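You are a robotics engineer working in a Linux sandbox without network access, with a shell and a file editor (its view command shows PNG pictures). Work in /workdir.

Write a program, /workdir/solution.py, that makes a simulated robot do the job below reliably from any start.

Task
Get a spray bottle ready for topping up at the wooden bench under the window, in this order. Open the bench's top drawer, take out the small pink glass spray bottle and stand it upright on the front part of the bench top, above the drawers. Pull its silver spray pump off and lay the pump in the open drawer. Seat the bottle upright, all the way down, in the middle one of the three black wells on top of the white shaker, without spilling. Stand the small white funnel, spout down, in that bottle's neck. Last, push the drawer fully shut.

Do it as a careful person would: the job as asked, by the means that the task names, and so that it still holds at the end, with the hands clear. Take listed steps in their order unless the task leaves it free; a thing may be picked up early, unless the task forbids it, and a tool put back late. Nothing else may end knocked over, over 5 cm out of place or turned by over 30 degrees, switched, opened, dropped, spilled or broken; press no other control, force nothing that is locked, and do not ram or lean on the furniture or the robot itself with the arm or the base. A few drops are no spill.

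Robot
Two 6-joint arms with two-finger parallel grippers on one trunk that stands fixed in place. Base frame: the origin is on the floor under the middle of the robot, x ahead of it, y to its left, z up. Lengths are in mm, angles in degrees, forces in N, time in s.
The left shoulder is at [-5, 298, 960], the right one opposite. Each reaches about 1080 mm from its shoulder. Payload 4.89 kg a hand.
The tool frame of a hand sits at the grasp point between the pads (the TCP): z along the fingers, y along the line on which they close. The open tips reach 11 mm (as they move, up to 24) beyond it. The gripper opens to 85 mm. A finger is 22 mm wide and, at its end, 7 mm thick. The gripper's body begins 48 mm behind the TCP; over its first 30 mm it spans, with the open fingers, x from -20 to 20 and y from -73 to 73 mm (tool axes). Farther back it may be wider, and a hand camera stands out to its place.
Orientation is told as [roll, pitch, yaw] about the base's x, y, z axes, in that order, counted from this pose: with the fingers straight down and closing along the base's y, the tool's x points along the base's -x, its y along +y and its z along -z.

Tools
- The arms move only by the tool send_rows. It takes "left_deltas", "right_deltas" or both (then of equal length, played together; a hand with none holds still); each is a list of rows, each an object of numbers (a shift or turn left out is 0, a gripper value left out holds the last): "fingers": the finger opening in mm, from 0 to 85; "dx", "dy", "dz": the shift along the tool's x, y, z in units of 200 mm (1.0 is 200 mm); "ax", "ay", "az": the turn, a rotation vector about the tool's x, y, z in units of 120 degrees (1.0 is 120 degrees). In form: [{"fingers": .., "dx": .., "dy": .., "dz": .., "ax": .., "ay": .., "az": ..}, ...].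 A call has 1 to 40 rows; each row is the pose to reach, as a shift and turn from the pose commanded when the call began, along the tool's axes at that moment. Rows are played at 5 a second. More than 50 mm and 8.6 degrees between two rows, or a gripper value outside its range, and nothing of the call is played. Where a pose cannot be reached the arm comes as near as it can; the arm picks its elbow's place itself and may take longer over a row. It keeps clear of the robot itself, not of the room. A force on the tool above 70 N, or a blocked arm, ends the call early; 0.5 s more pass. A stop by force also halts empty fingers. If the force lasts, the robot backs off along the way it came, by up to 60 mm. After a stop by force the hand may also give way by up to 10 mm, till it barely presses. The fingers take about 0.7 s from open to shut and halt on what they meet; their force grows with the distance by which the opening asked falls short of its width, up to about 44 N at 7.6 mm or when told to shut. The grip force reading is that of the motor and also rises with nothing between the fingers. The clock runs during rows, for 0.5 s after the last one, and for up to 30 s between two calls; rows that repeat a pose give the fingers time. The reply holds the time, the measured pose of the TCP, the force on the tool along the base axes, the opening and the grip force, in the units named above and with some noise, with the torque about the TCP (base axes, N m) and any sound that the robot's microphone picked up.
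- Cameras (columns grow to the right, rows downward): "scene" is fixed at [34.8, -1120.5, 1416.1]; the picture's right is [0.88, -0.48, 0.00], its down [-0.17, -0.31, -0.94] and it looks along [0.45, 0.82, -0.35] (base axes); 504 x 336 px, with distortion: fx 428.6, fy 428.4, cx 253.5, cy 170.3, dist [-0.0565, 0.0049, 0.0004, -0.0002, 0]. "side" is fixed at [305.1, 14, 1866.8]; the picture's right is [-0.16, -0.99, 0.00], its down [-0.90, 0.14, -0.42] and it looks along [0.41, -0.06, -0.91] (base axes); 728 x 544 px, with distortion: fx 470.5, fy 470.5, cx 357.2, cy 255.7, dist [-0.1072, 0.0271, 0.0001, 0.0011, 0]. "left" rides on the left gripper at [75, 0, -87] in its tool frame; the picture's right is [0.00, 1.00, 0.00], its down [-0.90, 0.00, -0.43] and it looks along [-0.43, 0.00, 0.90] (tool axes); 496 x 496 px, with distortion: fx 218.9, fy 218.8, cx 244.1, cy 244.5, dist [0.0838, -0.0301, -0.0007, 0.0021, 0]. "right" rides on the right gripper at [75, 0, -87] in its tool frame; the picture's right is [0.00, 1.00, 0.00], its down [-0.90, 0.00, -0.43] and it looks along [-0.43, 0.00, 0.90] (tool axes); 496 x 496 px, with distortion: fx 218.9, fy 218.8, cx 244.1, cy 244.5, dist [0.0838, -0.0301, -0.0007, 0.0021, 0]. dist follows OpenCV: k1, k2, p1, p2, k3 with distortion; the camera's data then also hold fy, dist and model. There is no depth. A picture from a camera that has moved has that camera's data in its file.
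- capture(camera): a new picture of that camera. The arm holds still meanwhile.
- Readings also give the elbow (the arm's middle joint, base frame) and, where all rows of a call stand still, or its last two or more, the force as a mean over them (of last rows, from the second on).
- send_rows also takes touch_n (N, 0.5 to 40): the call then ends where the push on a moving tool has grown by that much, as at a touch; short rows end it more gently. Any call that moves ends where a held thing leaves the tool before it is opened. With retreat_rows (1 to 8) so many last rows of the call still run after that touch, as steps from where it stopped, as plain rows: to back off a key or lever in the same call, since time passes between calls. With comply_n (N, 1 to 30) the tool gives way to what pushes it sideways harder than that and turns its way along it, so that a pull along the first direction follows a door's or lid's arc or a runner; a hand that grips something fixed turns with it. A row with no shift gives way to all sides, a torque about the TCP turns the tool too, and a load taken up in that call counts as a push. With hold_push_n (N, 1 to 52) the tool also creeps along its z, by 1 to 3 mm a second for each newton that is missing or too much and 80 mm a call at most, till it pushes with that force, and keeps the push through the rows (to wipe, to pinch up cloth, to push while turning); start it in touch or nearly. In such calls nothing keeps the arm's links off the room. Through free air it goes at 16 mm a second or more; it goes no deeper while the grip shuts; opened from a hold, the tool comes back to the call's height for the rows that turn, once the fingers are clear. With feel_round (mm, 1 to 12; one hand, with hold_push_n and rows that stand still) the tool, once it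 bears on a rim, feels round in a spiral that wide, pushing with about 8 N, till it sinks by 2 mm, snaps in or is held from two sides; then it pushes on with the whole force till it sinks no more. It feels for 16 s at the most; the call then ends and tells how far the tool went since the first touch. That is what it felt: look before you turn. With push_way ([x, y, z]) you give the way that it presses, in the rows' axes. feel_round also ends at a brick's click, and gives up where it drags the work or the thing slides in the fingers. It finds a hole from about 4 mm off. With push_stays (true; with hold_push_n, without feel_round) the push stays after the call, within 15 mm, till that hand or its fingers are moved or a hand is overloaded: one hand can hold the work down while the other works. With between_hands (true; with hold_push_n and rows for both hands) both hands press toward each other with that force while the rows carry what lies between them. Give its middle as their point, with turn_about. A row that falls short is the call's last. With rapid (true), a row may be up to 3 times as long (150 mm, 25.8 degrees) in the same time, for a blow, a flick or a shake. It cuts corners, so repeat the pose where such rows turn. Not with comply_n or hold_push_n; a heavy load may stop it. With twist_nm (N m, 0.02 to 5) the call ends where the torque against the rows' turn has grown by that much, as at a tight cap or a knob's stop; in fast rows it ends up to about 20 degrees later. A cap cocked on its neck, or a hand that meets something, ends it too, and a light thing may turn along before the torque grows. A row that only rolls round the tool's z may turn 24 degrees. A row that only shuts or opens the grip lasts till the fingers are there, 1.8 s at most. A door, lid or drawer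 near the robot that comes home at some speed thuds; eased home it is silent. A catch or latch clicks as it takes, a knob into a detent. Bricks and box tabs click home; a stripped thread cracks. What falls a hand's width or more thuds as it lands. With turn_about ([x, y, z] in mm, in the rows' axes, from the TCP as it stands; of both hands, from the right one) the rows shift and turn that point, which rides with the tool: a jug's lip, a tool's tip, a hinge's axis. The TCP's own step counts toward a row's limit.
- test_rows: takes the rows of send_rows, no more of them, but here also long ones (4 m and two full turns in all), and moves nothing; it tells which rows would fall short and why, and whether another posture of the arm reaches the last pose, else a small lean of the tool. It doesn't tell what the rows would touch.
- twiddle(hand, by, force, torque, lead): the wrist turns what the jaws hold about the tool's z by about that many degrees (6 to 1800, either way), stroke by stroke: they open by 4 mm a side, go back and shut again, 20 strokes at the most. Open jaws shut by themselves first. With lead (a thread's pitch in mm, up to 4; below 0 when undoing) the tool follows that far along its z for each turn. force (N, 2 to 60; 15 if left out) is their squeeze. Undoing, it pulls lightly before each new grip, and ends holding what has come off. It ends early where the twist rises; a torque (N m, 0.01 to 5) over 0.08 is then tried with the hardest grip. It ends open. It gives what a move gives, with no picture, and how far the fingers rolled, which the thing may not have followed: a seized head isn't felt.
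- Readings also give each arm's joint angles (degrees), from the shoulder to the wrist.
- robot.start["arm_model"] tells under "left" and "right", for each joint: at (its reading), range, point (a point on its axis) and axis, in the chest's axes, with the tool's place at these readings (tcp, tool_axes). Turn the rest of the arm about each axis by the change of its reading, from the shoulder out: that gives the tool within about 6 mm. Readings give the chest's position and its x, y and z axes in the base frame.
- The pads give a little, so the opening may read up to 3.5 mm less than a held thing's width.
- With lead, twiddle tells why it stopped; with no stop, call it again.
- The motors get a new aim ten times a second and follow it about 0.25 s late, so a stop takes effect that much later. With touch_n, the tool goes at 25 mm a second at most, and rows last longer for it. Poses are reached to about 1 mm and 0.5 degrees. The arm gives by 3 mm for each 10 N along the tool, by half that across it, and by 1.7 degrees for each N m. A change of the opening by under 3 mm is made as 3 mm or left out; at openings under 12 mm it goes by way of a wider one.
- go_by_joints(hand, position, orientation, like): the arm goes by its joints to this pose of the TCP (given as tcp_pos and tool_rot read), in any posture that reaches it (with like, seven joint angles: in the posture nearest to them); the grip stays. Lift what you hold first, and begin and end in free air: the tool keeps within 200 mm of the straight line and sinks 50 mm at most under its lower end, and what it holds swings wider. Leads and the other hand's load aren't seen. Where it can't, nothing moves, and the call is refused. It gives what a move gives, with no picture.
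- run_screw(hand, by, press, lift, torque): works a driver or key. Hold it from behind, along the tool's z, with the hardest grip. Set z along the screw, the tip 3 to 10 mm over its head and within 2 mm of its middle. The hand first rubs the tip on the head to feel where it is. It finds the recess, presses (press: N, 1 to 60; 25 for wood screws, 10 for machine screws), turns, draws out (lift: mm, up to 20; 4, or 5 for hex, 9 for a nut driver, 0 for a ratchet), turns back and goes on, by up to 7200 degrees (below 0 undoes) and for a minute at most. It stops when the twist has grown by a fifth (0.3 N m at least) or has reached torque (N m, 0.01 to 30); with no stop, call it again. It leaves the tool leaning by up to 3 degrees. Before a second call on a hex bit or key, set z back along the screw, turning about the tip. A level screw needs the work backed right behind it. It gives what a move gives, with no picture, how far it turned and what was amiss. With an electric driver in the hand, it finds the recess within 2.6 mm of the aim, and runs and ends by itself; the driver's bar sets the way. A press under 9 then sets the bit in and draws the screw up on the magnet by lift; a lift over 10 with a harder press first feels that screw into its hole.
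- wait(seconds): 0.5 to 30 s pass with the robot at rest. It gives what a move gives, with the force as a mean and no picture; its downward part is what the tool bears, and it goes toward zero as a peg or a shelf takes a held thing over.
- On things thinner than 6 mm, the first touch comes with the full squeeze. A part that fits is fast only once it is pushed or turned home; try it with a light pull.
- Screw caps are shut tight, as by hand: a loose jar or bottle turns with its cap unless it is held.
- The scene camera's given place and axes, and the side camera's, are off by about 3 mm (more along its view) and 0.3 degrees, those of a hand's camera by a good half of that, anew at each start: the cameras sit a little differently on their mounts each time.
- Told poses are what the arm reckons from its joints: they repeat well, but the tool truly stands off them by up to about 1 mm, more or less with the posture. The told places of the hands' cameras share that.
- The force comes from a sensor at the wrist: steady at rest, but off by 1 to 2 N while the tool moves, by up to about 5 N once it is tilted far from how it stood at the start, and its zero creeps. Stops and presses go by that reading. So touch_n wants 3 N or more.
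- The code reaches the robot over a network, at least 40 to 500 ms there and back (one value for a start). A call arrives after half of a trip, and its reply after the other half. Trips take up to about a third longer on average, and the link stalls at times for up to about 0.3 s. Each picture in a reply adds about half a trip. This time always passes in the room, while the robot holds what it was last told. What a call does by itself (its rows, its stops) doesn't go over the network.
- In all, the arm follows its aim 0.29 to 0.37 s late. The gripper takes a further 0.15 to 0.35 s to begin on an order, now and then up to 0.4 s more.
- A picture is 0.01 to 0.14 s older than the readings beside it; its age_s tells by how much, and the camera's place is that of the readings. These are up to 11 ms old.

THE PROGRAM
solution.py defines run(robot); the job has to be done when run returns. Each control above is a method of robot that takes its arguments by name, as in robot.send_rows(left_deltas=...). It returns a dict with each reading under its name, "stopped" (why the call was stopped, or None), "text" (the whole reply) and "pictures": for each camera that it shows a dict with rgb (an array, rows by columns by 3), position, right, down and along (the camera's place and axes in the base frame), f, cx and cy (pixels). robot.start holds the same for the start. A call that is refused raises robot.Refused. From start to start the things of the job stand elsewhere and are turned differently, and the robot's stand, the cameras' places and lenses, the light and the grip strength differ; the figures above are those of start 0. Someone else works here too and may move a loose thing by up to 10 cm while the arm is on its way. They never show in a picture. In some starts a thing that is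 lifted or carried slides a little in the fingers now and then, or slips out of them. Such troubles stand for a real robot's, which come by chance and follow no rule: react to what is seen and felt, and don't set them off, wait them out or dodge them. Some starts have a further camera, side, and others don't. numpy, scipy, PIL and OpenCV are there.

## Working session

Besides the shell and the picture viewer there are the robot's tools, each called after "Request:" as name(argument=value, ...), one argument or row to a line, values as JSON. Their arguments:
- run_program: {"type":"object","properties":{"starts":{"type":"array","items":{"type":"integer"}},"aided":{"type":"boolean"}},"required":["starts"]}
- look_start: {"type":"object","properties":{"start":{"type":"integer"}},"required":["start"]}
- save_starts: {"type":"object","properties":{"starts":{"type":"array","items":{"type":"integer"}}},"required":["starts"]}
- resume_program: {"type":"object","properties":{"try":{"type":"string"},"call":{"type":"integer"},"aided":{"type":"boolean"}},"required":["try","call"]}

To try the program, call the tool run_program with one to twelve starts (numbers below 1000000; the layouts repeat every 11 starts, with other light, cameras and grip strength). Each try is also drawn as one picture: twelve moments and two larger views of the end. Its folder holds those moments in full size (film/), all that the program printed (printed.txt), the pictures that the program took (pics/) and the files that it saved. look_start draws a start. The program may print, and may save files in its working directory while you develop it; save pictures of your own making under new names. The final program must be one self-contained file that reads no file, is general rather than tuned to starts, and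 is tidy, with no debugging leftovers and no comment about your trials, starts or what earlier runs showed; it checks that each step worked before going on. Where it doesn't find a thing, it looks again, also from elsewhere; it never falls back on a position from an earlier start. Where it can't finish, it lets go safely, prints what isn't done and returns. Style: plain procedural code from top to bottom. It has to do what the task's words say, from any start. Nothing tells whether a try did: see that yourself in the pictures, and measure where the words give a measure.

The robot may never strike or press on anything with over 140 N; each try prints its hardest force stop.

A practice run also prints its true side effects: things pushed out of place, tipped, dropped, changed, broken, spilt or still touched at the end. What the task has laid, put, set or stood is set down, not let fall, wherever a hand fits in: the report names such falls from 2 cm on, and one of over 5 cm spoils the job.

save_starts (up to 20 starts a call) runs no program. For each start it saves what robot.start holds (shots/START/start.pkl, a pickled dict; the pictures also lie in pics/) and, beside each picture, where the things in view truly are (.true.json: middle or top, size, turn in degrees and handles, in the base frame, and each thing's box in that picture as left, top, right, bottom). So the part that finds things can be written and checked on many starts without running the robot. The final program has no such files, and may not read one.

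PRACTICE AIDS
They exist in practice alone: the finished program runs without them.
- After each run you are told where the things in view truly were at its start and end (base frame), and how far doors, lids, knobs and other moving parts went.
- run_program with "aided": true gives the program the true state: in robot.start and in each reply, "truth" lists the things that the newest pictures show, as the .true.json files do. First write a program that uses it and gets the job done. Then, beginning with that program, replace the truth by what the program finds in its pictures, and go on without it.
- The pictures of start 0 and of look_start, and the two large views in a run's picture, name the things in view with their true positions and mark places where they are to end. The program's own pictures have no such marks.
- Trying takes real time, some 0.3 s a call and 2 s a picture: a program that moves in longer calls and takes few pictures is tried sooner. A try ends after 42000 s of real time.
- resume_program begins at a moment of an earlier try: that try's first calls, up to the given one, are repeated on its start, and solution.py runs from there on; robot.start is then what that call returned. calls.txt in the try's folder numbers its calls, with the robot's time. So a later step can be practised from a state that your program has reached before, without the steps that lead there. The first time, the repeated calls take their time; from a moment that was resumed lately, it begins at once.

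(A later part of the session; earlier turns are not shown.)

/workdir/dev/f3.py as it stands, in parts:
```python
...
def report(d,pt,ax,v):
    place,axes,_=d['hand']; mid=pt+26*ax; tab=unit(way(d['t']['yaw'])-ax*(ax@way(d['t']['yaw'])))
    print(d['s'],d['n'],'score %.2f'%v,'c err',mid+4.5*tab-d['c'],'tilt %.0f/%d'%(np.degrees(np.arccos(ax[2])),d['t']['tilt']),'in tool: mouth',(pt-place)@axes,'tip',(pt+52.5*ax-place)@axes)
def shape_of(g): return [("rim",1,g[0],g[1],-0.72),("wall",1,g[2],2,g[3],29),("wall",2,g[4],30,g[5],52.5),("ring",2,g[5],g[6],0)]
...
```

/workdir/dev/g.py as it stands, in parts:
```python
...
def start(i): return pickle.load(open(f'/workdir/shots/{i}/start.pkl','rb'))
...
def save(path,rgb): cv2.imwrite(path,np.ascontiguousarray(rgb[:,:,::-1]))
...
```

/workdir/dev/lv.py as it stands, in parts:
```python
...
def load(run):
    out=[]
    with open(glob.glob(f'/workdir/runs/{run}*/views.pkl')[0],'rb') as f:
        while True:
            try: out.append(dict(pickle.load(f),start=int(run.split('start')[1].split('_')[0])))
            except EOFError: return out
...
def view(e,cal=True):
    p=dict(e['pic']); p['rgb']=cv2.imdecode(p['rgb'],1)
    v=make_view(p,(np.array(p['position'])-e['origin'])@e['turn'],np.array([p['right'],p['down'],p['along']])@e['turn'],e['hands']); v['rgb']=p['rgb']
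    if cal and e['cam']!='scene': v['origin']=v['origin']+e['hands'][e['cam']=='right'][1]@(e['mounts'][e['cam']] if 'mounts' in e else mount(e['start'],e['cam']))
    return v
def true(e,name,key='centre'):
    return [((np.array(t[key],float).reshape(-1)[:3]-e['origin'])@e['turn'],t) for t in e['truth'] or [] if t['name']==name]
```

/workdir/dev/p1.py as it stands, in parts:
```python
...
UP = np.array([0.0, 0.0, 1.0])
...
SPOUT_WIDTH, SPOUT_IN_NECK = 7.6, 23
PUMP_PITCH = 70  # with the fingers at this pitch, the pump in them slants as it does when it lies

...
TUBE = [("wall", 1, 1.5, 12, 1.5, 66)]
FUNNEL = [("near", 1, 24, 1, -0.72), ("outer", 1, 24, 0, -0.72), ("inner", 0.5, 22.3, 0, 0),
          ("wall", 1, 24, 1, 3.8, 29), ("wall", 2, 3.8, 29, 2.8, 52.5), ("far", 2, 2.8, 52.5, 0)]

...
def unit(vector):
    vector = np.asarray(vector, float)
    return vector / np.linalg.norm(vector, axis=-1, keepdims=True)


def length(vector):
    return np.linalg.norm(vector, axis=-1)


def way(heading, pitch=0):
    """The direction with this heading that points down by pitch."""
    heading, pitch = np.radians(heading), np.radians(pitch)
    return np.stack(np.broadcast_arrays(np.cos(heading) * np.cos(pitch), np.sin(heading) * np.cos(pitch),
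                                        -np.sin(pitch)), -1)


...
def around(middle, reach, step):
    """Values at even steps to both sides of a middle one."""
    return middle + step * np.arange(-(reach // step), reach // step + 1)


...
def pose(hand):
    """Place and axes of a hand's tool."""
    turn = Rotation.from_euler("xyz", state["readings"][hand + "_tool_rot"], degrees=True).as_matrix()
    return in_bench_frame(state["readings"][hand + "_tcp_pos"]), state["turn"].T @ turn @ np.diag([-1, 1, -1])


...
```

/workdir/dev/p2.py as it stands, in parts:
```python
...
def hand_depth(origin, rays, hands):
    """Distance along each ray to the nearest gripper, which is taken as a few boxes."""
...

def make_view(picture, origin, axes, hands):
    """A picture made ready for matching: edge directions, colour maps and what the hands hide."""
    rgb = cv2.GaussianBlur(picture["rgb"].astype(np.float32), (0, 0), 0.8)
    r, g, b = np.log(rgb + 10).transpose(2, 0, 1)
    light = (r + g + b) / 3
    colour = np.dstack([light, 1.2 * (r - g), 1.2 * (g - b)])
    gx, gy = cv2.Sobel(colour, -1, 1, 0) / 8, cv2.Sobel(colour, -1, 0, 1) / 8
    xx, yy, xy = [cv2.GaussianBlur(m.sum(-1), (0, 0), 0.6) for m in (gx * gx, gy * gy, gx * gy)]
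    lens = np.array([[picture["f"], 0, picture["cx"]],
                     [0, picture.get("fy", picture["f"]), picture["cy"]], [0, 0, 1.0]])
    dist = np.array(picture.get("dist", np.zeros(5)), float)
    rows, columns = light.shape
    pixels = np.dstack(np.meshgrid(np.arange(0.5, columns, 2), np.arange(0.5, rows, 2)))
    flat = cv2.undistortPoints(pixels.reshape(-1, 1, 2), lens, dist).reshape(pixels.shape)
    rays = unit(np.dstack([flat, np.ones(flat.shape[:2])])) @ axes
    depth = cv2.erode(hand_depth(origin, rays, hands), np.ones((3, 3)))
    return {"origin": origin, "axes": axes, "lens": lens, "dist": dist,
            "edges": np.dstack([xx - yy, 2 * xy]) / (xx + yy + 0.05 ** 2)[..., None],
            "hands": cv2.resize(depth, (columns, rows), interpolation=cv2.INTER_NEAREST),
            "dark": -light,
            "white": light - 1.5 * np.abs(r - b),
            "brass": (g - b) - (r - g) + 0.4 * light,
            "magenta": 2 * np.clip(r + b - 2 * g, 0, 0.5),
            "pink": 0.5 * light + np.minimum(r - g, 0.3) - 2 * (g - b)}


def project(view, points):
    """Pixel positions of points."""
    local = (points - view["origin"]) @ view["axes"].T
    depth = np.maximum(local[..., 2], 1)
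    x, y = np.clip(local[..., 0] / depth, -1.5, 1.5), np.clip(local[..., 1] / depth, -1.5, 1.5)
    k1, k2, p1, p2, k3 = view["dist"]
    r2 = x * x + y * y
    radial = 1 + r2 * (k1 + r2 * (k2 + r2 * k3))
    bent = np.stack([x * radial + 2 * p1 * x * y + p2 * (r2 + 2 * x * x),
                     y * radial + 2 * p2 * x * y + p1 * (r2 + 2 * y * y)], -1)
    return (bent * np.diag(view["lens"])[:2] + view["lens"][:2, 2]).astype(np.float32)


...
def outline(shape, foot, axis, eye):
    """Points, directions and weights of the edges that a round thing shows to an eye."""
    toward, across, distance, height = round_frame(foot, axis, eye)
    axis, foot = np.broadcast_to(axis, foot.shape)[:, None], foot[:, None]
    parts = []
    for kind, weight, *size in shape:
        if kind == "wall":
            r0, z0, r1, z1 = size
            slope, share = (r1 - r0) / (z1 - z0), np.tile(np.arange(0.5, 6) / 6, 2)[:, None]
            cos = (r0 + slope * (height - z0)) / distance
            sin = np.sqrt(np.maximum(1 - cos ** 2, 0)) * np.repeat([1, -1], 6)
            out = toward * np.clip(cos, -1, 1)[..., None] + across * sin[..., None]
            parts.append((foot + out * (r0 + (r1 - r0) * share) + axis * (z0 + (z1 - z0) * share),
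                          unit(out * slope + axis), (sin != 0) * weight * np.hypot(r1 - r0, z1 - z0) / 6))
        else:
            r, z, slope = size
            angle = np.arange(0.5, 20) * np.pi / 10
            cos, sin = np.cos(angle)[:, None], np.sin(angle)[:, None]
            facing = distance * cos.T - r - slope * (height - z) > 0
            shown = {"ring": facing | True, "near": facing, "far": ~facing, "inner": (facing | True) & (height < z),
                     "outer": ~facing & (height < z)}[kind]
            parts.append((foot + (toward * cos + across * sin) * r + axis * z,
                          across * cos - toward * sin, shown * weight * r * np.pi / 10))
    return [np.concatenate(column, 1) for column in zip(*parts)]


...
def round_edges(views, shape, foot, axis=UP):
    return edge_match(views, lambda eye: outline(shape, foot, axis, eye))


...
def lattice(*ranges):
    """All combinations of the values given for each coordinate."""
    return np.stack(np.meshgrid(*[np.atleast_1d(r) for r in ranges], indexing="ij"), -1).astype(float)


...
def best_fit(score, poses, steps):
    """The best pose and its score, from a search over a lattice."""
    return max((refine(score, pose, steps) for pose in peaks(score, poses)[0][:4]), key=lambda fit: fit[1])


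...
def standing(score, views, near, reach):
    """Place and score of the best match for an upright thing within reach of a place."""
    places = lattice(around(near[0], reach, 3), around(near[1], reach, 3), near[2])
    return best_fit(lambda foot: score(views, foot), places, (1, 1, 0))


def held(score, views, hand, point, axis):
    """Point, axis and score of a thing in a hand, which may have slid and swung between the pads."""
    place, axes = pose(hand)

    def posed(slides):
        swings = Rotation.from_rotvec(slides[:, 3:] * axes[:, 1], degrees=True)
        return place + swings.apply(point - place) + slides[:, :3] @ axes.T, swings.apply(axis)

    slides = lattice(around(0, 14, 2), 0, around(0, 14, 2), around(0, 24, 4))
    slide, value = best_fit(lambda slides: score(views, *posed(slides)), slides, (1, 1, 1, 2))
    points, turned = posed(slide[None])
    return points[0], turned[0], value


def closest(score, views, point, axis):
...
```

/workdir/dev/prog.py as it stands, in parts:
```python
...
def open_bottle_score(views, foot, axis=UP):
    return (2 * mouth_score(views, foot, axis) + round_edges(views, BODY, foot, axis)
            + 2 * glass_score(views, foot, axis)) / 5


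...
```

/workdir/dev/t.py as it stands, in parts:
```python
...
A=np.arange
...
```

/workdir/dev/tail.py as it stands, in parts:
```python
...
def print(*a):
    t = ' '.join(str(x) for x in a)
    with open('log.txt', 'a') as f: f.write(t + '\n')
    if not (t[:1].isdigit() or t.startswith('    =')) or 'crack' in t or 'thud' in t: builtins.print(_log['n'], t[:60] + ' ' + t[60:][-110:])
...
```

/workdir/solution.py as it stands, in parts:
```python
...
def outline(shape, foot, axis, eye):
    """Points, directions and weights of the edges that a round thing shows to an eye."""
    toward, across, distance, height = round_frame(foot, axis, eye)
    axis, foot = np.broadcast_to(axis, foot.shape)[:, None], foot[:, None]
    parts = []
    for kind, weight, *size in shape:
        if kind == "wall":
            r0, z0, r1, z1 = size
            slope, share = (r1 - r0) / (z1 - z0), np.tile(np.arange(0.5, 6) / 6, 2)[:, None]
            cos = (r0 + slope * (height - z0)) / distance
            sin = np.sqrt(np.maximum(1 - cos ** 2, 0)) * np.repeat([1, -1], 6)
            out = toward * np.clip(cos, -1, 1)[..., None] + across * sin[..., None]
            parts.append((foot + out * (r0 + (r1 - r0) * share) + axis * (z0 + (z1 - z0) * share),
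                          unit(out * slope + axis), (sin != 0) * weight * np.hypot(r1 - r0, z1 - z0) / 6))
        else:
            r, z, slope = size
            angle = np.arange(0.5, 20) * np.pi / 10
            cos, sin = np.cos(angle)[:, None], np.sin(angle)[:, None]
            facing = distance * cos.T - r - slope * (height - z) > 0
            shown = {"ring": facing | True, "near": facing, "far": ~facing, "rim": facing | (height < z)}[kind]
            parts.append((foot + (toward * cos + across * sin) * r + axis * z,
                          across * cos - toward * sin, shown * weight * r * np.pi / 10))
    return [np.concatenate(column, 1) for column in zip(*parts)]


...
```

```bash
cd /workdir/dev && cp p1.py p1_old.py && cp p2.py p2_old.py && cp p3.py p3_old.py && python - <<'EOF'
s=open('p2.py').read()
a=s.index('def make_view('); b=s.index('def project(')
s=s[:a]+'''def edge_map(image, softness, power):
    """Direction (as a doubled angle) and strength of an image's edges; a power of 1 makes all equally strong."""
    gx, gy = cv2.Sobel(image, -1, 1, 0) / 8, cv2.Sobel(image, -1, 0, 1) / 8
    xx, yy, xy = [cv2.GaussianBlur(m.sum(-1), (0, 0), 0.6) for m in (gx * gx, gy * gy, gx * gy)]
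    return np.dstack([xx - yy, 2 * xy]) / (xx + yy + softness ** 2)[..., None] ** power


def make_view(picture, origin, axes, hands):
    """A picture made ready for matching: edge directions, colour maps and what the hands hide."""
    rgb = picture["rgb"].astype(np.float32)
    r, g, b = np.log(cv2.GaussianBlur(rgb, (0, 0), 0.8) + 10).transpose(2, 0, 1)
    light = (r + g + b) / 3
    lens = np.array([[picture["f"], 0, picture["cx"]],
                     [0, picture.get("fy", picture["f"]), picture["cy"]], [0, 0, 1.0]])
    dist = np.array(picture.get("dist", np.zeros(5)), float)
    rows, columns = light.shape
    pixels = np.dstack(np.meshgrid(np.arange(0.5, columns, 2), np.arange(0.5, rows, 2)))
    flat = cv2.undistortPoints(pixels.reshape(-1, 1, 2), lens, dist).reshape(pixels.shape)
    rays = unit(np.dstack([flat, np.ones(flat.shape[:2])])) @ axes
    depth = cv2.erode(hand_depth(origin, rays, hands), np.ones((3, 3)))
    return {"origin": origin, "axes": axes, "lens": lens, "dist": dist,
            "edges": edge_map(np.dstack([light, 1.2 * (r - g), 1.2 * (g - b)]), 0.05, 1),
            "crisp edges": edge_map(rgb / 255, 0.02, 0.5),
            "hands": cv2.resize(depth, (columns, rows), interpolation=cv2.INTER_NEAREST),
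            "dark": -light,
            "white": light - 1.5 * np.abs(r - b),
            "brass": (g - b) - (r - g) + 0.4 * light,
            "magenta": 2 * np.clip(r + b - 2 * g, 0, 0.5),
            "pink": 0.5 * light + np.minimum(r - g, 0.3) - 2 * (g - b)}


'''+s[b:]
a=s.index('def held(')
s=s[:a]+'''def held(score, views, hand, point, axis):
    """Point, axis and score of a thing in a hand, which may have slid and swung between the pads."""
    place, axes = pose(hand)
    pinch = place + 14 * axes[:, 2]

    def posed(slides):
        swings = Rotation.from_rotvec(slides[:, 3:] @ axes.T[:2], degrees=True)
        return pinch + swings.apply(point - pinch) + slides[:, :3] @ axes.T, swings.apply(axis)

    slides = lattice(around(0, 14, 2), 0, around(0, 14, 2), around(0, 15, 5), around(0, 24, 4))
    slide, value = best_fit(lambda slides: score(views, *posed(slides)), slides, (1, 1, 1, 2, 2))
    points, turned = posed(slide[None])
    return points[0], turned[0], value
'''
s=s.replace('''"inner": (facing | True) & (height < z),
                     "outer": ~facing & (height < z)}[kind]''','''"rim": facing | (height < z)}[kind]''')
open('p2.py','w').write(s)
s=open('p1.py').read()
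s=s.replace('''FUNNEL = [("near", 1, 24, 1, -0.72), ("outer", 1, 24, 0, -0.72), ("inner", 0.5, 22.3, 0, 0),
          ("wall", 1, 24, 1, 3.8, 29), ("wall", 2, 3.8, 29, 2.8, 52.5), ("far", 2, 2.8, 52.5, 0)]''','''FUNNEL = [("rim", 1, 24, 0.5, -0.72), ("wall", 1, 23.3, 2, 5, 28), ("wall", 3, 3.9, 31, 2.7, 52.5),
          ("far", 2, 2.7, 52.5, 0)]''')
open('p1.py','w').write(s)
EOF
cat p1.py p2.py p3.py > prog.py
cat > f7.py <<'EOF'
from f3 import *
import prog,sys
k=float(sys.argv[1])
for d in D:
    vs=[dict(v,edges=v['edges']*(1-k)+4*k*v['crisp edges'],hands=v['hands']*0+1e4) for v in d['vs']]
    place,axes,_=d['hand']; prog.pose=lambda h:(place,axes); t=time.time()
    r=held(lambda vs,p,a:round_edges(vs,FUNNEL,p,a),vs,'right',place+axes@(0,-20.3,27.8),axes@(0,.588,.809))
    report(d,*r)
print(time.time()-t)
EOF
(python f7.py 0.5 > o1.txt &  python f7.py 1 > o2.txt; wait); cat o1.txt o2.txt | sed 's/in tool: //; s/  */ /g'; python -c "
import pickle;print(list(pickle.load(open('../shots/0/start.pkl','rb'))))"
```

```text
0 144 score 0.50 c err [-2.29 4.78 1.8 ] tilt 173/175 mouth [ -2.64 -19.54 25.79] tip [-8.96 10.59 68.33]
0 147 score 0.44 c err [-0.7 4.23 0.51] tilt 174/173 mouth [ -4.23 -19.69 25.68] tip [-4.99 9.11 69.58]
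0 150 score 0.45 c err [-0.38 1.62 0.98] tilt 176/175 mouth [ -1.28 -19.41 26.06] tip [-2.6 8.62 70.44]
0 153 score 0.39 c err [-2.42 4.35 2.59] tilt 168/177 mouth [ 1.68 -19.66 25.99] tip [-11.88 10.48 66.79]
0 158 score 0.43 c err [0.11 2.12 1.94] tilt 175/177 mouth [ -2.73 -20. 24.82] tip [-1.4 7.25 69.68]
1 144 score 0.56 c err [-0.1 -0.29 0.65] tilt 175/179 mouth [ 3.17 -20.43 29.65] tip [-1.25 10.81 71.62]
1 147 score 0.52 c err [0.34 0.02 0.86] tilt 174/171 mouth [ 2.41 -19.93 29.77] tip [-0.19 10.94 72.17]
1 150 score 0.56 c err [ 1.3 -0.93 1.89] tilt 179/179 mouth [ 0.98 -20.59 29.04] tip [ 2.1 8.97 72.42]
1 153 score 0.54 c err [ 0.28 -0.45 2.18] tilt 169/170 mouth [ 1.29 -20.34 28.8 ] tip [ 2.23 9.22 72.18]
1 156 score 0.58 c err [ 0.58 -0.56 1.16] tilt 179/178 mouth [ 0.73 -20.33 28.99] tip [ 1.85 8.85 72.62]
1 160 score 0.36 c err [ 0.75 -2.41 1.88] tilt 175/175 mouth [ 1.6 -20.85 26.86] tip [ 4.09 6. 71.91]
3 144 score 0.49 c err [-0.51 -0.84 1.19] tilt 174/174 mouth [ 2.61 -21.27 26.98] tip [-2.63 8.1 70.19]
3 147 score 0.46 c err [-0.05 -0.97 2.08] tilt 174/174 mouth [ 0.5 -21.03 26.19] tip [ 0.5 6.99 70.59]
3 150 score 0.51 c err [ 1.24 -1.47 2. ] tilt 169/169 mouth [ 2.24 -21.99 26.2 ] tip [ 0.16 6.61 70.18]
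3 153 score 0.48 c err [ 0.39 -1.04 2.07] tilt 176/174 mouth [ 0.68 -21.35 26.28] tip [ 0.87 6.86 70.56]
3 156 score 0.50 c err [-0.63 0.73 0.49] tilt 167/167 mouth [ -0.65 -20.56 26.67] tip [-2.34 8.23 70.55]
4 144 score 0.47 c err [-1.07 1.56 -0.01] tilt 174/174 mouth [ -0.66 -19.73 28.11] tip [-3.34 7.13 73.15]
4 147 score 0.44 c err [-0.78 2.41 0.81] tilt 171/172 mouth [ -2.53 -20.4 28.04] tip [-1.76 6.25 73.27]
4 152 score 0.46 c err [0.18 2.3 0.85] tilt 163/162 mouth [ -1.64 -22.23 23.16] tip [-0.63 -5.34 72.86]
6 144 score 0.51 c err [ 1.21 -0.31 0.62] tilt 176/176 mouth [ 2.99 -20.37 29.08] tip [ 0.91 8.24 73.06]
6 147 score 0.45 c err [ 1.39 -0.49 -0.33] tilt 167/168 mouth [ 1.33 -20.42 29.61] tip [ 3.22 7.99 73.73]
6 150 score 0.53 c err [ 2.22 -0.98 -0.53] tilt 178/178 mouth [ 2.83 -20.73 29.66] tip [ 2.26 7.49 73.93]
6 153 score 0.45 c err [ 1.75 -0.44 0.21] tilt 166/167 mouth [ 1.25 -20.46 29.08] tip [ 3.34 7.37 73.56]
6 156 score 0.50 c err [ 1.32 -1.06 -0.21] tilt 178/178 mouth [ 2.31 -20.91 29.32] tip [ 2.5 7.12 73.72]
0.5812337398529053
0 144 score 0.49 c err [-2.17 4.55 1.7 ] tilt 173/175 mouth [ -2.39 -19.54 25.92] tip [-8.71 10.59 68.45]
0 147 score 0.42 c err [-0.74 4.09 0.65] tilt 173/173 mouth [ -4.17 -19.62 25.47] tip [-4.74 8.99 69.49]
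0 150 score 0.35 c err [-1.35 3.59 2.65] tilt 178/175 mouth [ -1.22 -20.85 25.42] tip [-6.61 9.46 67.96]
0 153 score 0.40 c err [-0.03 2.26 1.15] tilt 175/177 mouth [ -2.96 -20.09 25.47] tip [-2.02 7.74 69.98]
0 158 score 0.41 c err [0.22 2.14 2.01] tilt 175/177 mouth [ -2.73 -20.12 24.82] tip [-1.4 7.12 69.68]
1 144 score 0.55 c err [ 0.38 -0.84 0.83] tilt 177/179 mouth [ 2.98 -20.48 29.56] tip [ 0.19 10.2 72.07]
1 147 score 0.53 c err [0.34 0.02 0.86] tilt 174/171 mouth [ 2.41 -19.93 29.77] tip [-0.19 10.94 72.17]
1 150 score 0.57 c err [ 1.39 -1.35 1.87] tilt nan/179 mouth [ 1.68 -20.91 29.19] tip [ 2.24 9.21 72.19]
1 153 score 0.56 c err [ 0.71 -0.75 2.25] tilt 169/170 mouth [ 1.67 -20.85 29.1 ] tip [ 2.6 9.09 72.23]
1 156 score 0.60 c err [ 0.84 -0.93 1.1 ] tilt nan/178 mouth [ 1.43 -20.78 29.26] tip [ 1.99 8.97 72.53]
1 160 score 0.39 c err [ 0.76 -1.95 1.68] tilt 176/175 mouth [ 1.44 -20.93 27.09] tip [ 3.35 6.13 72.05]
3 144 score 0.52 c err [-0.35 -1.7 1.84] tilt 175/174 mouth [ 2.65 -21.31 26.26] tip [-0.93 7.49 70.02]
3 147 score 0.44 c err [ 3.68 2.29 -1.16] tilt 173/174 mouth [ 0.26 -21.93 30.29] tip [-4.92 4.15 75.57]
3 150 score 0.54 c err [ 1.19 -1.62 2.08] tilt 169/169 mouth [ 2.36 -21.99 26.08] tip [ 0.29 6.61 70.06]
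3 153 score 0.52 c err [ 0.39 -1.26 2.36] tilt 175/174 mouth [ 1. -21.41 25.94] tip [ 1. 6.62 70.34]
3 156 score 0.50 c err [-0.31 0.53 0.62] tilt 167/167 mouth [ -0.46 -20.81 26.8 ] tip [-1.97 7.98 70.68]
4 144 score 0.45 c err [-1.49 1.13 0.98] tilt 174/174 mouth [ -0.21 -19.7 26.92] tip [-3.08 6.76 72.18]
4 147 score 0.42 c err [-0.97 2.29 1.14] tilt 171/172 mouth [ -2.4 -20.4 27.66] tip [-1.64 6.25 72.89]
4 152 score 0.45 c err [0.37 2.49 0.78] tilt 163/162 mouth [ -1.61 -22.26 23.31] tip [-1. -5.59 73.09]
6 144 score 0.49 c err [ 1.54 -0.89 0.8 ] tilt 176/176 mouth [ 3.16 -20.48 28.91] tip [ 2.02 7.74 73.17]
6 147 score 0.42 c err [ 1.28 -0.87 -0.1 ] tilt 169/168 mouth [ 2.95 -20.3 29.5 ] tip [ 2.38 8.11 73.65]
6 150 score 0.51 c err [ 2.29 -1.13 -0.32] tilt 178/178 mouth [ 2.89 -20.78 29.44] tip [ 2.51 7.24 73.84]
6 153 score 0.43 c err [ 1.54 -0.85 0.48] tilt 169/167 mouth [ 3.28 -20.14 28.88] tip [ 2.14 7.5 73.51]
6 156 score 0.46 c err [ 1.3 -1.15 0.03] tilt 178/178 mouth [ 2.57 -21.1 29.16] tip [ 2.38 7.11 73.44]
0.6063101291656494
['stopped', 'text', 't', 'left_tcp_pos', 'left_tool_rot', 'left_wrist_force', 'left_torque', 'left_gripper_width', 'left_gripper_force', 'left_joint angles', 'left_elbow', 'right_tcp_pos', 'right_tool_rot', 'right_wrist_force', 'right_torque', 'right_gripper_width', 'right_gripper_force', 'right_joint angles', 'right_elbow', 'chest position', 'chest axes', 'pictures', 'arm_model']/workdir/dev/f3.py:16: RuntimeWarning: invalid value encountered in arccos
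  print(d['s'],d['n'],'score %.2f'%v,'c err',mid+4.5*tab-d['c'],'tilt %.0f/%d'%(np.degrees(np.arccos(ax[2])),d['t']['tilt']),'in tool: mouth',(pt-place)@axes,'tip',(pt+52.5*ax-place)@axes)
```

```bash
cd /workdir/dev && sed -i 's/slides = lattice(around(0, 14, 2), 0, around(0, 14, 2), around(0, 15, 5), around(0, 24, 4))/slides = lattice(around(0, 12, 1.5), around(0, 1.5, 1.5), around(0, 12, 1.5), around(0, 12, 3), around(0, 21, 1.5))/' p2.py && cat p1.py p2.py p3.py > prog.py && (python f7.py 0.5 > o1.txt &  python f7.py 0.8 > o2.txt; wait); cat o1.txt o2.txt | sed 's/in tool: //; s/  */ /g; s/c err.*tilt/tilt/'
```

```text
0 144 score 0.52 tilt 177/175 mouth [ -1.84 -19.37 26.84] tip [-3.35 9.24 70.84]
0 147 score 0.44 tilt 173/173 mouth [ -1.98 -19.74 26.72] tip [-2.74 8.86 70.74]
0 150 score 0.45 tilt 176/175 mouth [ -1.28 -19.41 26.06] tip [-2.6 8.62 70.44]
0 153 score 0.43 tilt 177/177 mouth [ -3.91 -19.63 26.15] tip [-5.22 9.36 69.9 ]
0 158 score 0.43 tilt 175/177 mouth [ -2.73 -20. 24.82] tip [-1.4 7.25 69.68]
1 144 score 0.56 tilt 175/179 mouth [ 3.17 -20.43 29.65] tip [-1.25 10.81 71.62]
1 147 score 0.52 tilt 171/171 mouth [ 0.69 -19.93 29.42] tip [ 0.5 10.94 71.9 ]
1 150 score 0.56 tilt 178/179 mouth [ 2.65 -20.66 29.44] tip [ 1.16 9.46 72.41]
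1 153 score 0.54 tilt 169/170 mouth [ 1.29 -20.34 28.8 ] tip [ 2.23 9.22 72.18]
1 156 score 0.58 tilt 179/178 mouth [ 0.73 -20.33 28.99] tip [ 1.85 8.85 72.62]
1 160 score 0.36 tilt 175/175 mouth [ 1.6 -20.85 26.86] tip [ 4.09 6. 71.91]
3 144 score 0.49 tilt 174/174 mouth [ 2.61 -21.27 26.98] tip [-2.63 8.1 70.19]
3 147 score 0.46 tilt 174/174 mouth [ 0.5 -21.03 26.19] tip [ 0.5 6.99 70.59]
3 150 score 0.51 tilt 169/169 mouth [ 2.24 -21.99 26.2 ] tip [ 0.16 6.61 70.18]
3 153 score 0.48 tilt 176/174 mouth [ 0.68 -21.35 26.28] tip [ 0.87 6.86 70.56]
3 156 score 0.50 tilt 167/167 mouth [ -0.65 -20.56 26.67] tip [-2.34 8.23 70.55]
4 144 score 0.47 tilt 174/174 mouth [ -0.66 -19.73 28.11] tip [-3.34 7.13 73.15]
4 147 score 0.44 tilt 171/172 mouth [ -2.53 -20.4 28.04] tip [-1.76 6.25 73.27]
4 152 score 0.46 tilt 163/162 mouth [ -2.29 -22.01 22.92] tip [-0.26 -5.34 72.67]
6 144 score 0.51 tilt 176/176 mouth [ 2.99 -20.37 29.08] tip [ 0.91 8.24 73.06]
6 147 score 0.46 tilt 170/168 mouth [ 3.21 -20.03 29.31] tip [ 2.27 7.99 73.7 ]
6 150 score 0.53 tilt 178/178 mouth [ 2.83 -20.73 29.66] tip [ 2.26 7.49 73.93]
6 153 score 0.45 tilt 166/167 mouth [ 1.25 -20.46 29.08] tip [ 3.34 7.37 73.56]
6 156 score 0.50 tilt 178/178 mouth [ 2.31 -20.91 29.32] tip [ 2.5 7.12 73.72]
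5.037939786911011
0 144 score 0.50 tilt 177/175 mouth [ -1.84 -19.37 26.84] tip [-3.35 9.24 70.84]
0 147 score 0.43 tilt 173/173 mouth [ -1.98 -19.74 26.72] tip [-2.74 8.86 70.74]
0 150 score 0.43 tilt 173/175 mouth [ -2.9 -19.71 24.97] tip [-2.14 8.12 69.49]
0 153 score 0.41 tilt 176/177 mouth [ -2.95 -20.03 25.69] tip [-2.38 7.99 70.09]
0 158 score 0.42 tilt 175/177 mouth [ -2.73 -20.12 24.82] tip [-1.4 7.12 69.68]
1 144 score 0.55 tilt 175/179 mouth [ 3.05 -20.43 29.65] tip [-1.38 10.81 71.62]
1 147 score 0.53 tilt 174/171 mouth [ 2.41 -19.93 29.77] tip [-0.19 10.94 72.17]
1 150 score 0.56 tilt 179/179 mouth [ 1.04 -20.65 29.13] tip [ 2.35 9.09 72.38]
1 153 score 0.55 tilt 169/170 mouth [ 1.61 -20.72 29.1 ] tip [ 2.36 9.21 72.23]
1 156 score 0.59 tilt 179/178 mouth [ 0.91 -20.52 29.08] tip [ 2.22 8.85 72.58]
1 160 score 0.38 tilt 176/175 mouth [ 1.44 -20.93 27.09] tip [ 3.35 6.13 72.05]
3 144 score 0.50 tilt 174/174 mouth [ 2.49 -21.27 26.73] tip [-2.75 8.1 69.94]
3 147 score 0.47 tilt 174/174 mouth [ 0.63 -21.16 26.07] tip [ 0.63 6.87 70.47]
3 150 score 0.53 tilt 169/169 mouth [ 2.36 -21.99 26.08] tip [ 0.29 6.61 70.06]
3 153 score 0.50 tilt 175/174 mouth [ 1. -21.41 25.94] tip [ 1. 6.62 70.34]
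3 156 score 0.50 tilt 167/167 mouth [ -0.52 -20.76 26.89] tip [-2.22 8.23 70.64]
4 144 score 0.46 tilt 174/174 mouth [ -0.28 -19.7 27.17] tip [-2.96 6.76 72.44]
4 147 score 0.43 tilt 171/172 mouth [ -2.53 -20.4 27.91] tip [-1.76 6.25 73.14]
4 152 score 0.45 tilt 162/162 mouth [ -2.34 -22.04 23.07] tip [-0.51 -5.58 72.9 ]
6 144 score 0.50 tilt 176/176 mouth [ 3.04 -20.42 28.99] tip [ 1.53 7.99 73.12]
6 147 score 0.44 tilt 169/168 mouth [ 3.08 -20.23 29.41] tip [ 2.51 7.99 73.68]
6 150 score 0.52 tilt 178/178 mouth [ 2.89 -20.78 29.44] tip [ 2.51 7.24 73.84]
6 153 score 0.43 tilt 166/167 mouth [ 1.25 -20.59 29.08] tip [ 3.34 7.25 73.56]
6 156 score 0.48 tilt 178/178 mouth [ 2.57 -21.1 29.16] tip [ 2.38 7.11 73.44]
4.922451496124268
```

```bash
cd /workdir/dev && cat > l1.py <<'EOF'
from lv import *
ims=[]
for r in ['019_start%d'%s for s in (0,1,2,3,4,6)]:
    E=[e for e in load(r) if e['who'].startswith('drawer_views<lay_pump')][-2:]
    for e in E[:1]:
        c,t=[x for x in true(e,'spray pump') if x[0][2]<800][0]; print(r,e['n'],c,t)
        v=view(e); p=project(v,c[None])[0]; x0,y0=int(p[0])-60,int(p[1])-60
        ims.append(cv2.resize(v['rgb'][y0:y0+120,x0:x0+120],None,fx=5,fy=5,interpolation=cv2.INTER_CUBIC))
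save('m.png',np.vstack([np.hstack(ims[i:i+3]) for i in range(0,6,3)]))
EOF
python l1.py; tail -5 ../runs/018_start6/log.txt
```

```text
019_start0 75 [-166.92  -77.94  735.  ] {'name': 'spray pump', 'centre': [464.0, -280.0, 735.0], 'size': [24.0, 24.0, 82.0], 'yaw': -34.0, 'tilt': 108, 'foot_top_z': [708.0, 763.0]}
019_start1 75 [-175.96  -62.99  735.  ] {'name': 'spray pump', 'centre': [506.0, -319.0, 735.0], 'size': [24.0, 24.0, 82.0], 'yaw': -21.0, 'tilt': 108, 'foot_top_z': [708.0, 763.0]}
019_start2 75 [-213.53  -68.32  735.  ] {'name': 'spray pump', 'centre': [418.0, -271.0, 735.0], 'size': [24.0, 24.0, 82.0], 'yaw': -28.0, 'tilt': 108, 'foot_top_z': [708.0, 763.0]}
019_start3 75 [-173.54  -80.92  736.  ] {'name': 'spray pump', 'centre': [456.0, -282.0, 736.0], 'size': [24.0, 24.0, 82.0], 'yaw': -31.0, 'tilt': 110, 'foot_top_z': [707.0, 765.0]}
019_start4 75 [-223.99   10.72  735.  ] {'name': 'spray pump', 'centre': [456.0, -239.0, 735.0], 'size': [24.0, 24.0, 82.0], 'yaw': -21.0, 'tilt': 108, 'foot_top_z': [708.0, 763.0]}
019_start6 75 [-227.25  -77.58  735.  ] {'name': 'spray pump', 'centre': [404.0, -279.0, 735.0], 'size': [24.0, 24.0, 82.0], 'yaw': -36.0, 'tilt': 108, 'foot_top_z': [708.0, 763.0]}
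67 lay_pump l t138.6 [-83.9 -35.9 931.1] F[-0.3  0.7  0.6] w0.0/31.9 >> ['heard: thud', 'stopped in row 3 (left hand): the held thing left the tool; the commanded pose is now the measured one']
TROUBLE lay_pump the left hand was stopped: stopped in row 3 (left hand): the held thing left the tool; the commanded pose is now the measured one
68  PIC left flacon [ 49.4  59.5 937. ] y-180.0 t0 | funnel [ 44.3 330.5 926. ] y-44.0 t0 | y pump [-118.   -78.9  735. ] y135.0 t108
69  PIC right flacon [ 49.4  59.5 937. ] y-180.0 t0 | funnel [ 44.3 330.5 926. ] y-44.0 t0 | y pump [-118.   -78.9  735. ] y135.0 t108
70  PIC scene flacon [ 49.4  59.5 937. ] y-180.0 t0 | funnel [ 44.3 330.5 926. ] y-44.0 t0 | y pump [-118.   -78.9  735. ] y135.0 t108
```

View /workdir/dev/m.png

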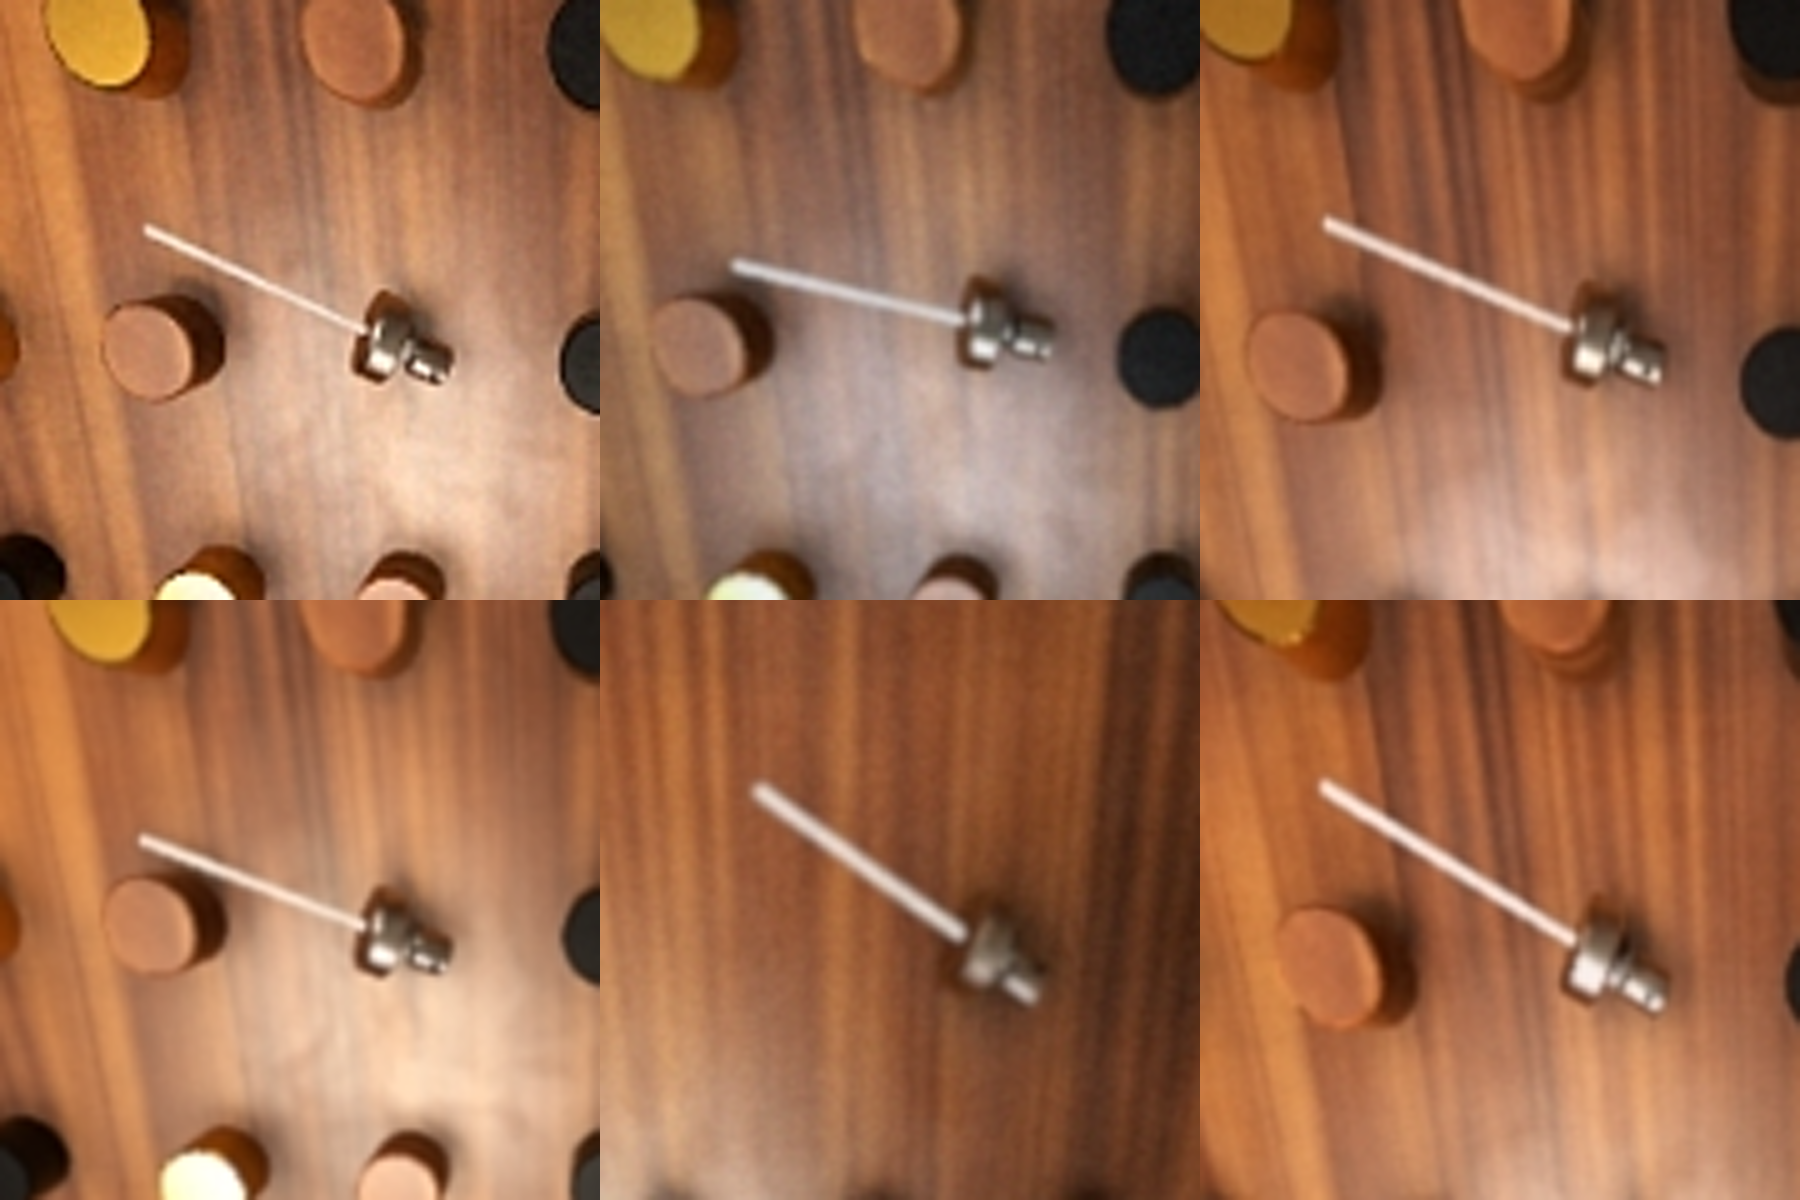

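```bash
cd /workdir/dev && cat >> p2.py <<'EOF'


def lying(score, views, places, thing):
    """Point, axis and score of the best match for a thing on its side, at one of these places of a surface."""
    along, height, slant, _ = LYING[thing]

    def posed(poses):
        axis = way(poses[:, 3], slant)
        return poses[:, :3] + height * UP - along * axis, axis

    found, value = best_fit(lambda poses: score(views, *posed(poses)), lattice(*places, range(0, 360, 9)), (1, 1, 0, 2))
    points, axes = posed(found[None])
    return points[0], axes[0], value
EOF
python - <<'EOF'
s=open('/workdir/dev/p1.py').read()
s=s.replace('''PUMP_PITCH = 70''','''# Things on their side: where on its axis a thing is taken, how high that is, how far the axis points down,
# and how the fingers point then (180 is level and against the axis).
LYING = {"bottle": (30, 20, 0, 114), "pump": (73, 13, 18, 110), "spout": (41, 7, 22, 100)}
PUMP_PITCH = 70''')
open('/workdir/dev/p1.py','w').write(s)
EOF
cat p1.py p2.py p3.py > prog.py
cat > l2.py <<'EOF'
from lv import *
import sys
for r in ['019_start%s'%s for s in sys.argv[1]]:
    A_=[e for e in load(r) if e['who'].startswith('drawer_views<lay_pump')]
    for E,tag in ((A_[-2:],'with'),(A_[:2],'without')):
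        c,t=[x for x in true(A_[-2],'spray pump') if x[0][2]<800][0]; t0=time.time()
        p,a,v=lying(pump_score,[view(e) for e in E],(A(-290,20,4),around(0,180,4),717),'pump')
        print(r,tag,'err',p+52.5*a-c,'heading',np.degrees(np.arctan2(a[1],a[0])).round(),t['yaw']+90,'score %.2f'%v,'%.0fs'%(time.time()-t0))
EOF
(python l2.py 012 > o1.txt & python l2.py 346 > o2.txt; wait); cat o1.txt o2.txt
```

```text
019_start0 with err [0.32 0.94 1.33] heading 63.0 56.0 score 0.59 11s
019_start0 without err [171.56  96.12   1.33] heading -2.0 56.0 score 0.48 11s
019_start1 with err [-0.01 -0.86  1.33] heading 75.0 69.0 score 0.60 11s
019_start1 without err [165.58  81.95   1.33] heading -180.0 69.0 score 0.42 11s
019_start2 with err [-0.51  0.21  1.33] heading 69.0 62.0 score 0.64 11s
019_start2 without err [203.65  88.94   1.33] heading 180.0 62.0 score 0.42 11s
019_start3 with err [-0.53  1.25  0.33] heading 67.0 59.0 score 0.61 11s
019_start3 without err [177.42 101.66   0.33] heading 1.0 59.0 score 0.49 11s
019_start4 with err [-0.86  0.36  1.33] heading 62.0 69.0 score 0.61 11s
019_start4 without err [211.98   9.37   1.33] heading -180.0 69.0 score 0.40 11s
019_start6 with err [-0.27  0.82  1.33] heading 61.0 54.0 score 0.64 11s
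019_start6 without err [223.13  95.62   1.33] heading 180.0 54.0 score 0.42 11s
```

```bash
cd /workdir/dev && cat > l3.py <<'EOF'
from lv import *
import sys
for r in ['019_start%s'%s for s in sys.argv[1]]:
    L=load(r)
    E=[view(e) for e in L if e['who'].startswith('drawer_views<find_bottle')][:2]; P=(A(-290,20,4),around(0,180,4),717)
    for nm,sc in (('pump',pump_score),('spout',funnel_score),('bottle',closed_bottle_score)):
        t0=time.time(); p,a,v=lying(sc,E,P,nm); print(r,'drawer',nm,p,'score %.2f'%v,'%.0fs'%(time.time()-t0))
    E=[view(e) for e in L if e['who'].startswith('find_funnel')][:2]; P=(A(10,200,4),A(100,480,4),900)
    if E:
      for nm,sc in (('pump',pump_score),('spout',funnel_score),('bottle',closed_bottle_score)):
        t0=time.time(); p,a,v=lying(sc,E,P,nm); print(r,'bench',nm,p,'score %.2f'%v,'%.0fs'%(time.time()-t0))
    for e in L:
        if e['who'].startswith(('hover<bottle','hover<carry')):
            v=[view(e)]; c=min([x[0] for x in true(e,'spray flacon')],key=lambda c:length(c[:2]-e['hands'][1][0][:2])); f=c-37*UP
            print(r,e['who'],'closed %.2f open %.2f'%tuple(standing(s,v,f,6)[1] for s in (closed_bottle_score,open_bottle_score)))
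EOF
(python l3.py 01 > o1.txt & python l3.py 34 > o2.txt; wait); cat o1.txt o2.txt
```

```text
019_start0 drawer pump [ 86.98  66.1  752.56] score 0.26 11s
019_start0 drawer spout [-106.19 -207.91  739.36] score 0.31 12s
019_start0 drawer bottle [-199.61  111.13  737.  ] score 0.20 22s
019_start0 bench pump [172.38  75.85 935.56] score 0.44 7s
019_start0 bench spout [ 84.19 421.88 922.36] score 0.51 7s
019_start0 bench bottle [164.51 273.25 920.  ] score 0.25 14s
019_start0 hover<carry_to_front<bottle_at_front closed 0.44 open 0.18
019_start0 hover<bottle_at_front<stand_bottle closed 0.44 open 0.28
019_start0 hover<bottle_at_front<pull_pump closed 0.45 open 0.29
019_start0 hover<bottle_at_front<seat_bottle closed 0.22 open 0.42
019_start1 drawer pump [ 87.86  69.85 752.56] score 0.32 11s
019_start1 drawer spout [ 56.81 171.47 739.36] score 0.32 12s
019_start1 drawer bottle [-214.35  115.74  737.  ] score 0.21 23s
019_start1 bench pump [129.71 418.83 935.56] score 0.34 7s
019_start1 bench spout [ 77.13 276.16 922.36] score 0.41 7s
019_start1 bench bottle [166.29 275.39 920.  ] score 0.25 14s
019_start1 hover<carry_to_front<bottle_at_front closed 0.45 open 0.27
019_start1 hover<bottle_at_front<stand_bottle closed 0.46 open 0.29
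019_start1 hover<bottle_at_front<pull_pump closed 0.46 open 0.28
019_start1 hover<bottle_at_front<seat_bottle closed 0.20 open 0.46
019_start3 drawer pump [ 85.06  67.63 752.56] score 0.34 11s
019_start3 drawer spout [ 58.09 166.79 739.36] score 0.33 11s
019_start3 drawer bottle [-207.08  115.99  737.  ] score 0.21 23s
019_start3 bench pump [171.24  84.53 935.56] score 0.39 7s
019_start3 bench spout [156.04 481.43 922.36] score 0.40 7s
019_start3 bench bottle [164.39 272.25 920.  ] score 0.26 15s
019_start3 hover<carry_to_front<bottle_at_front closed 0.46 open 0.26
019_start3 hover<bottle_at_front<stand_bottle closed 0.45 open 0.28
019_start3 hover<bottle_at_front<pull_pump closed 0.45 open 0.27
019_start3 hover<bottle_at_front<seat_bottle closed 0.18 open 0.44
019_start4 drawer pump [ 91.32  65.69 752.56] score 0.29 11s
019_start4 drawer spout [-14.73 -14.26 739.36] score 0.37 11s
019_start4 drawer bottle [ -63.35 -115.18  737.  ] score 0.19 22s
019_start4 bench pump [156.44 145.58 935.56] score 0.33 7s
019_start4 bench spout [ 51.83 391.22 922.36] score 0.44 7s
019_start4 bench bottle [165.43 270.9  920.  ] score 0.24 14s
019_start4 hover<carry_to_front<bottle_at_front closed 0.45 open 0.32
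019_start4 hover<bottle_at_front<stand_bottle closed 0.43 open 0.28
019_start4 hover<bottle_at_front<pull_pump closed 0.45 open 0.26
019_start4 hover<bottle_at_front<seat_bottle closed 0.23 open 0.43
```

```bash
cd /workdir/dev && cat > b1.py <<'EOF'
from lv import *
import prog,sys
for r in ['019_start%s'%s for s in sys.argv[1]]:
    L=load(r)
    E=[e for e in L if e['who']=='seat_bottle']; c=[x for x in true(E[0],'spray flacon') if x[0][2]>1000][0]; place,axes,_=E[0]['hands'][1]; prog.pose=lambda h:(place,axes)
    nom=place+10*axes[:,2]-54*UP; t0=time.time()
    p,a,v=held(open_bottle_score,[view(e) for e in E],'right',nom,UP)
    print(r,'held err',p+37*a-c[0],'axis',a,c[1]['tilt'],'nominal err',nom+37*UP-c[0],'%.2f'%v,'%.0fs'%(time.time()-t0))
    E=[e for e in L if e['who'].startswith('see_seated')]; c=[x for x in true(E[0],'spray flacon') if x[0][2]>1000][0][0]; vs=[view(e) for e in E]
    p,v=best_fit(lambda f:open_bottle_score(vs,f),lattice(around(290,12,2),around(90,12,2),around(990,16,2)),(1,1,1))
    print('    seated err',p+37*UP-c,'%.2f'%v, 'two views',best_fit(lambda f:open_bottle_score(vs[1:],f),lattice(around(290,12,2),around(90,12,2),around(990,16,2)),(1,1,1))[0]+37*UP-c)
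EOF
(python b1.py 016 > o1.txt & python b1.py 34 > o2.txt; wait); cat o1.txt o2.txt
```

```text
019_start0 held err [0.54 1.24 2.39] axis [-0.02 -0.01  1.  ] 0 nominal err [-1.75 -0.52  0.32] 0.32 17s
    seated err [ 2.17 -0.32 -0.38] 0.35 two views [ 2.17  0.31 -0.62]
019_start1 held err [-0.48  0.07 -1.12] axis [0.05 0.01 1.  ] 1 nominal err [ 0.61  0.01 -1.04] 0.33 17s
    seated err [-0.55 -0.37 -1.  ] 0.31 two views [ 0.07 -1.87 -0.25]
019_start6 held err [ 0.21  0.59 -1.96] axis [0.02 0.   1.  ] 0 nominal err [ 1.94  0.9  -1.19] 0.32 17s
    seated err [ 0.34 -1.11 -1.  ] 0.33 two views [ 0.72 -1.48 -0.88]
019_start3 held err [-2.06 -0.09 -1.94] axis [0.01 0.01 1.  ] 0 nominal err [0.63 0.45 0.67] 0.35 18s
    seated err [-0.52 -0.34 -1.  ] 0.38 two views [-0.15 -0.84 -1.  ]
019_start4 held err [-2.46  0.53 -0.36] axis [-0.02  0.01  1.  ] 0 nominal err [ 2.1   0.41 -0.06] 0.32 17s
    seated err [ 1.91 -0.03 -1.25] 0.34 two views [ 1.78  0.22 -1.12]
```

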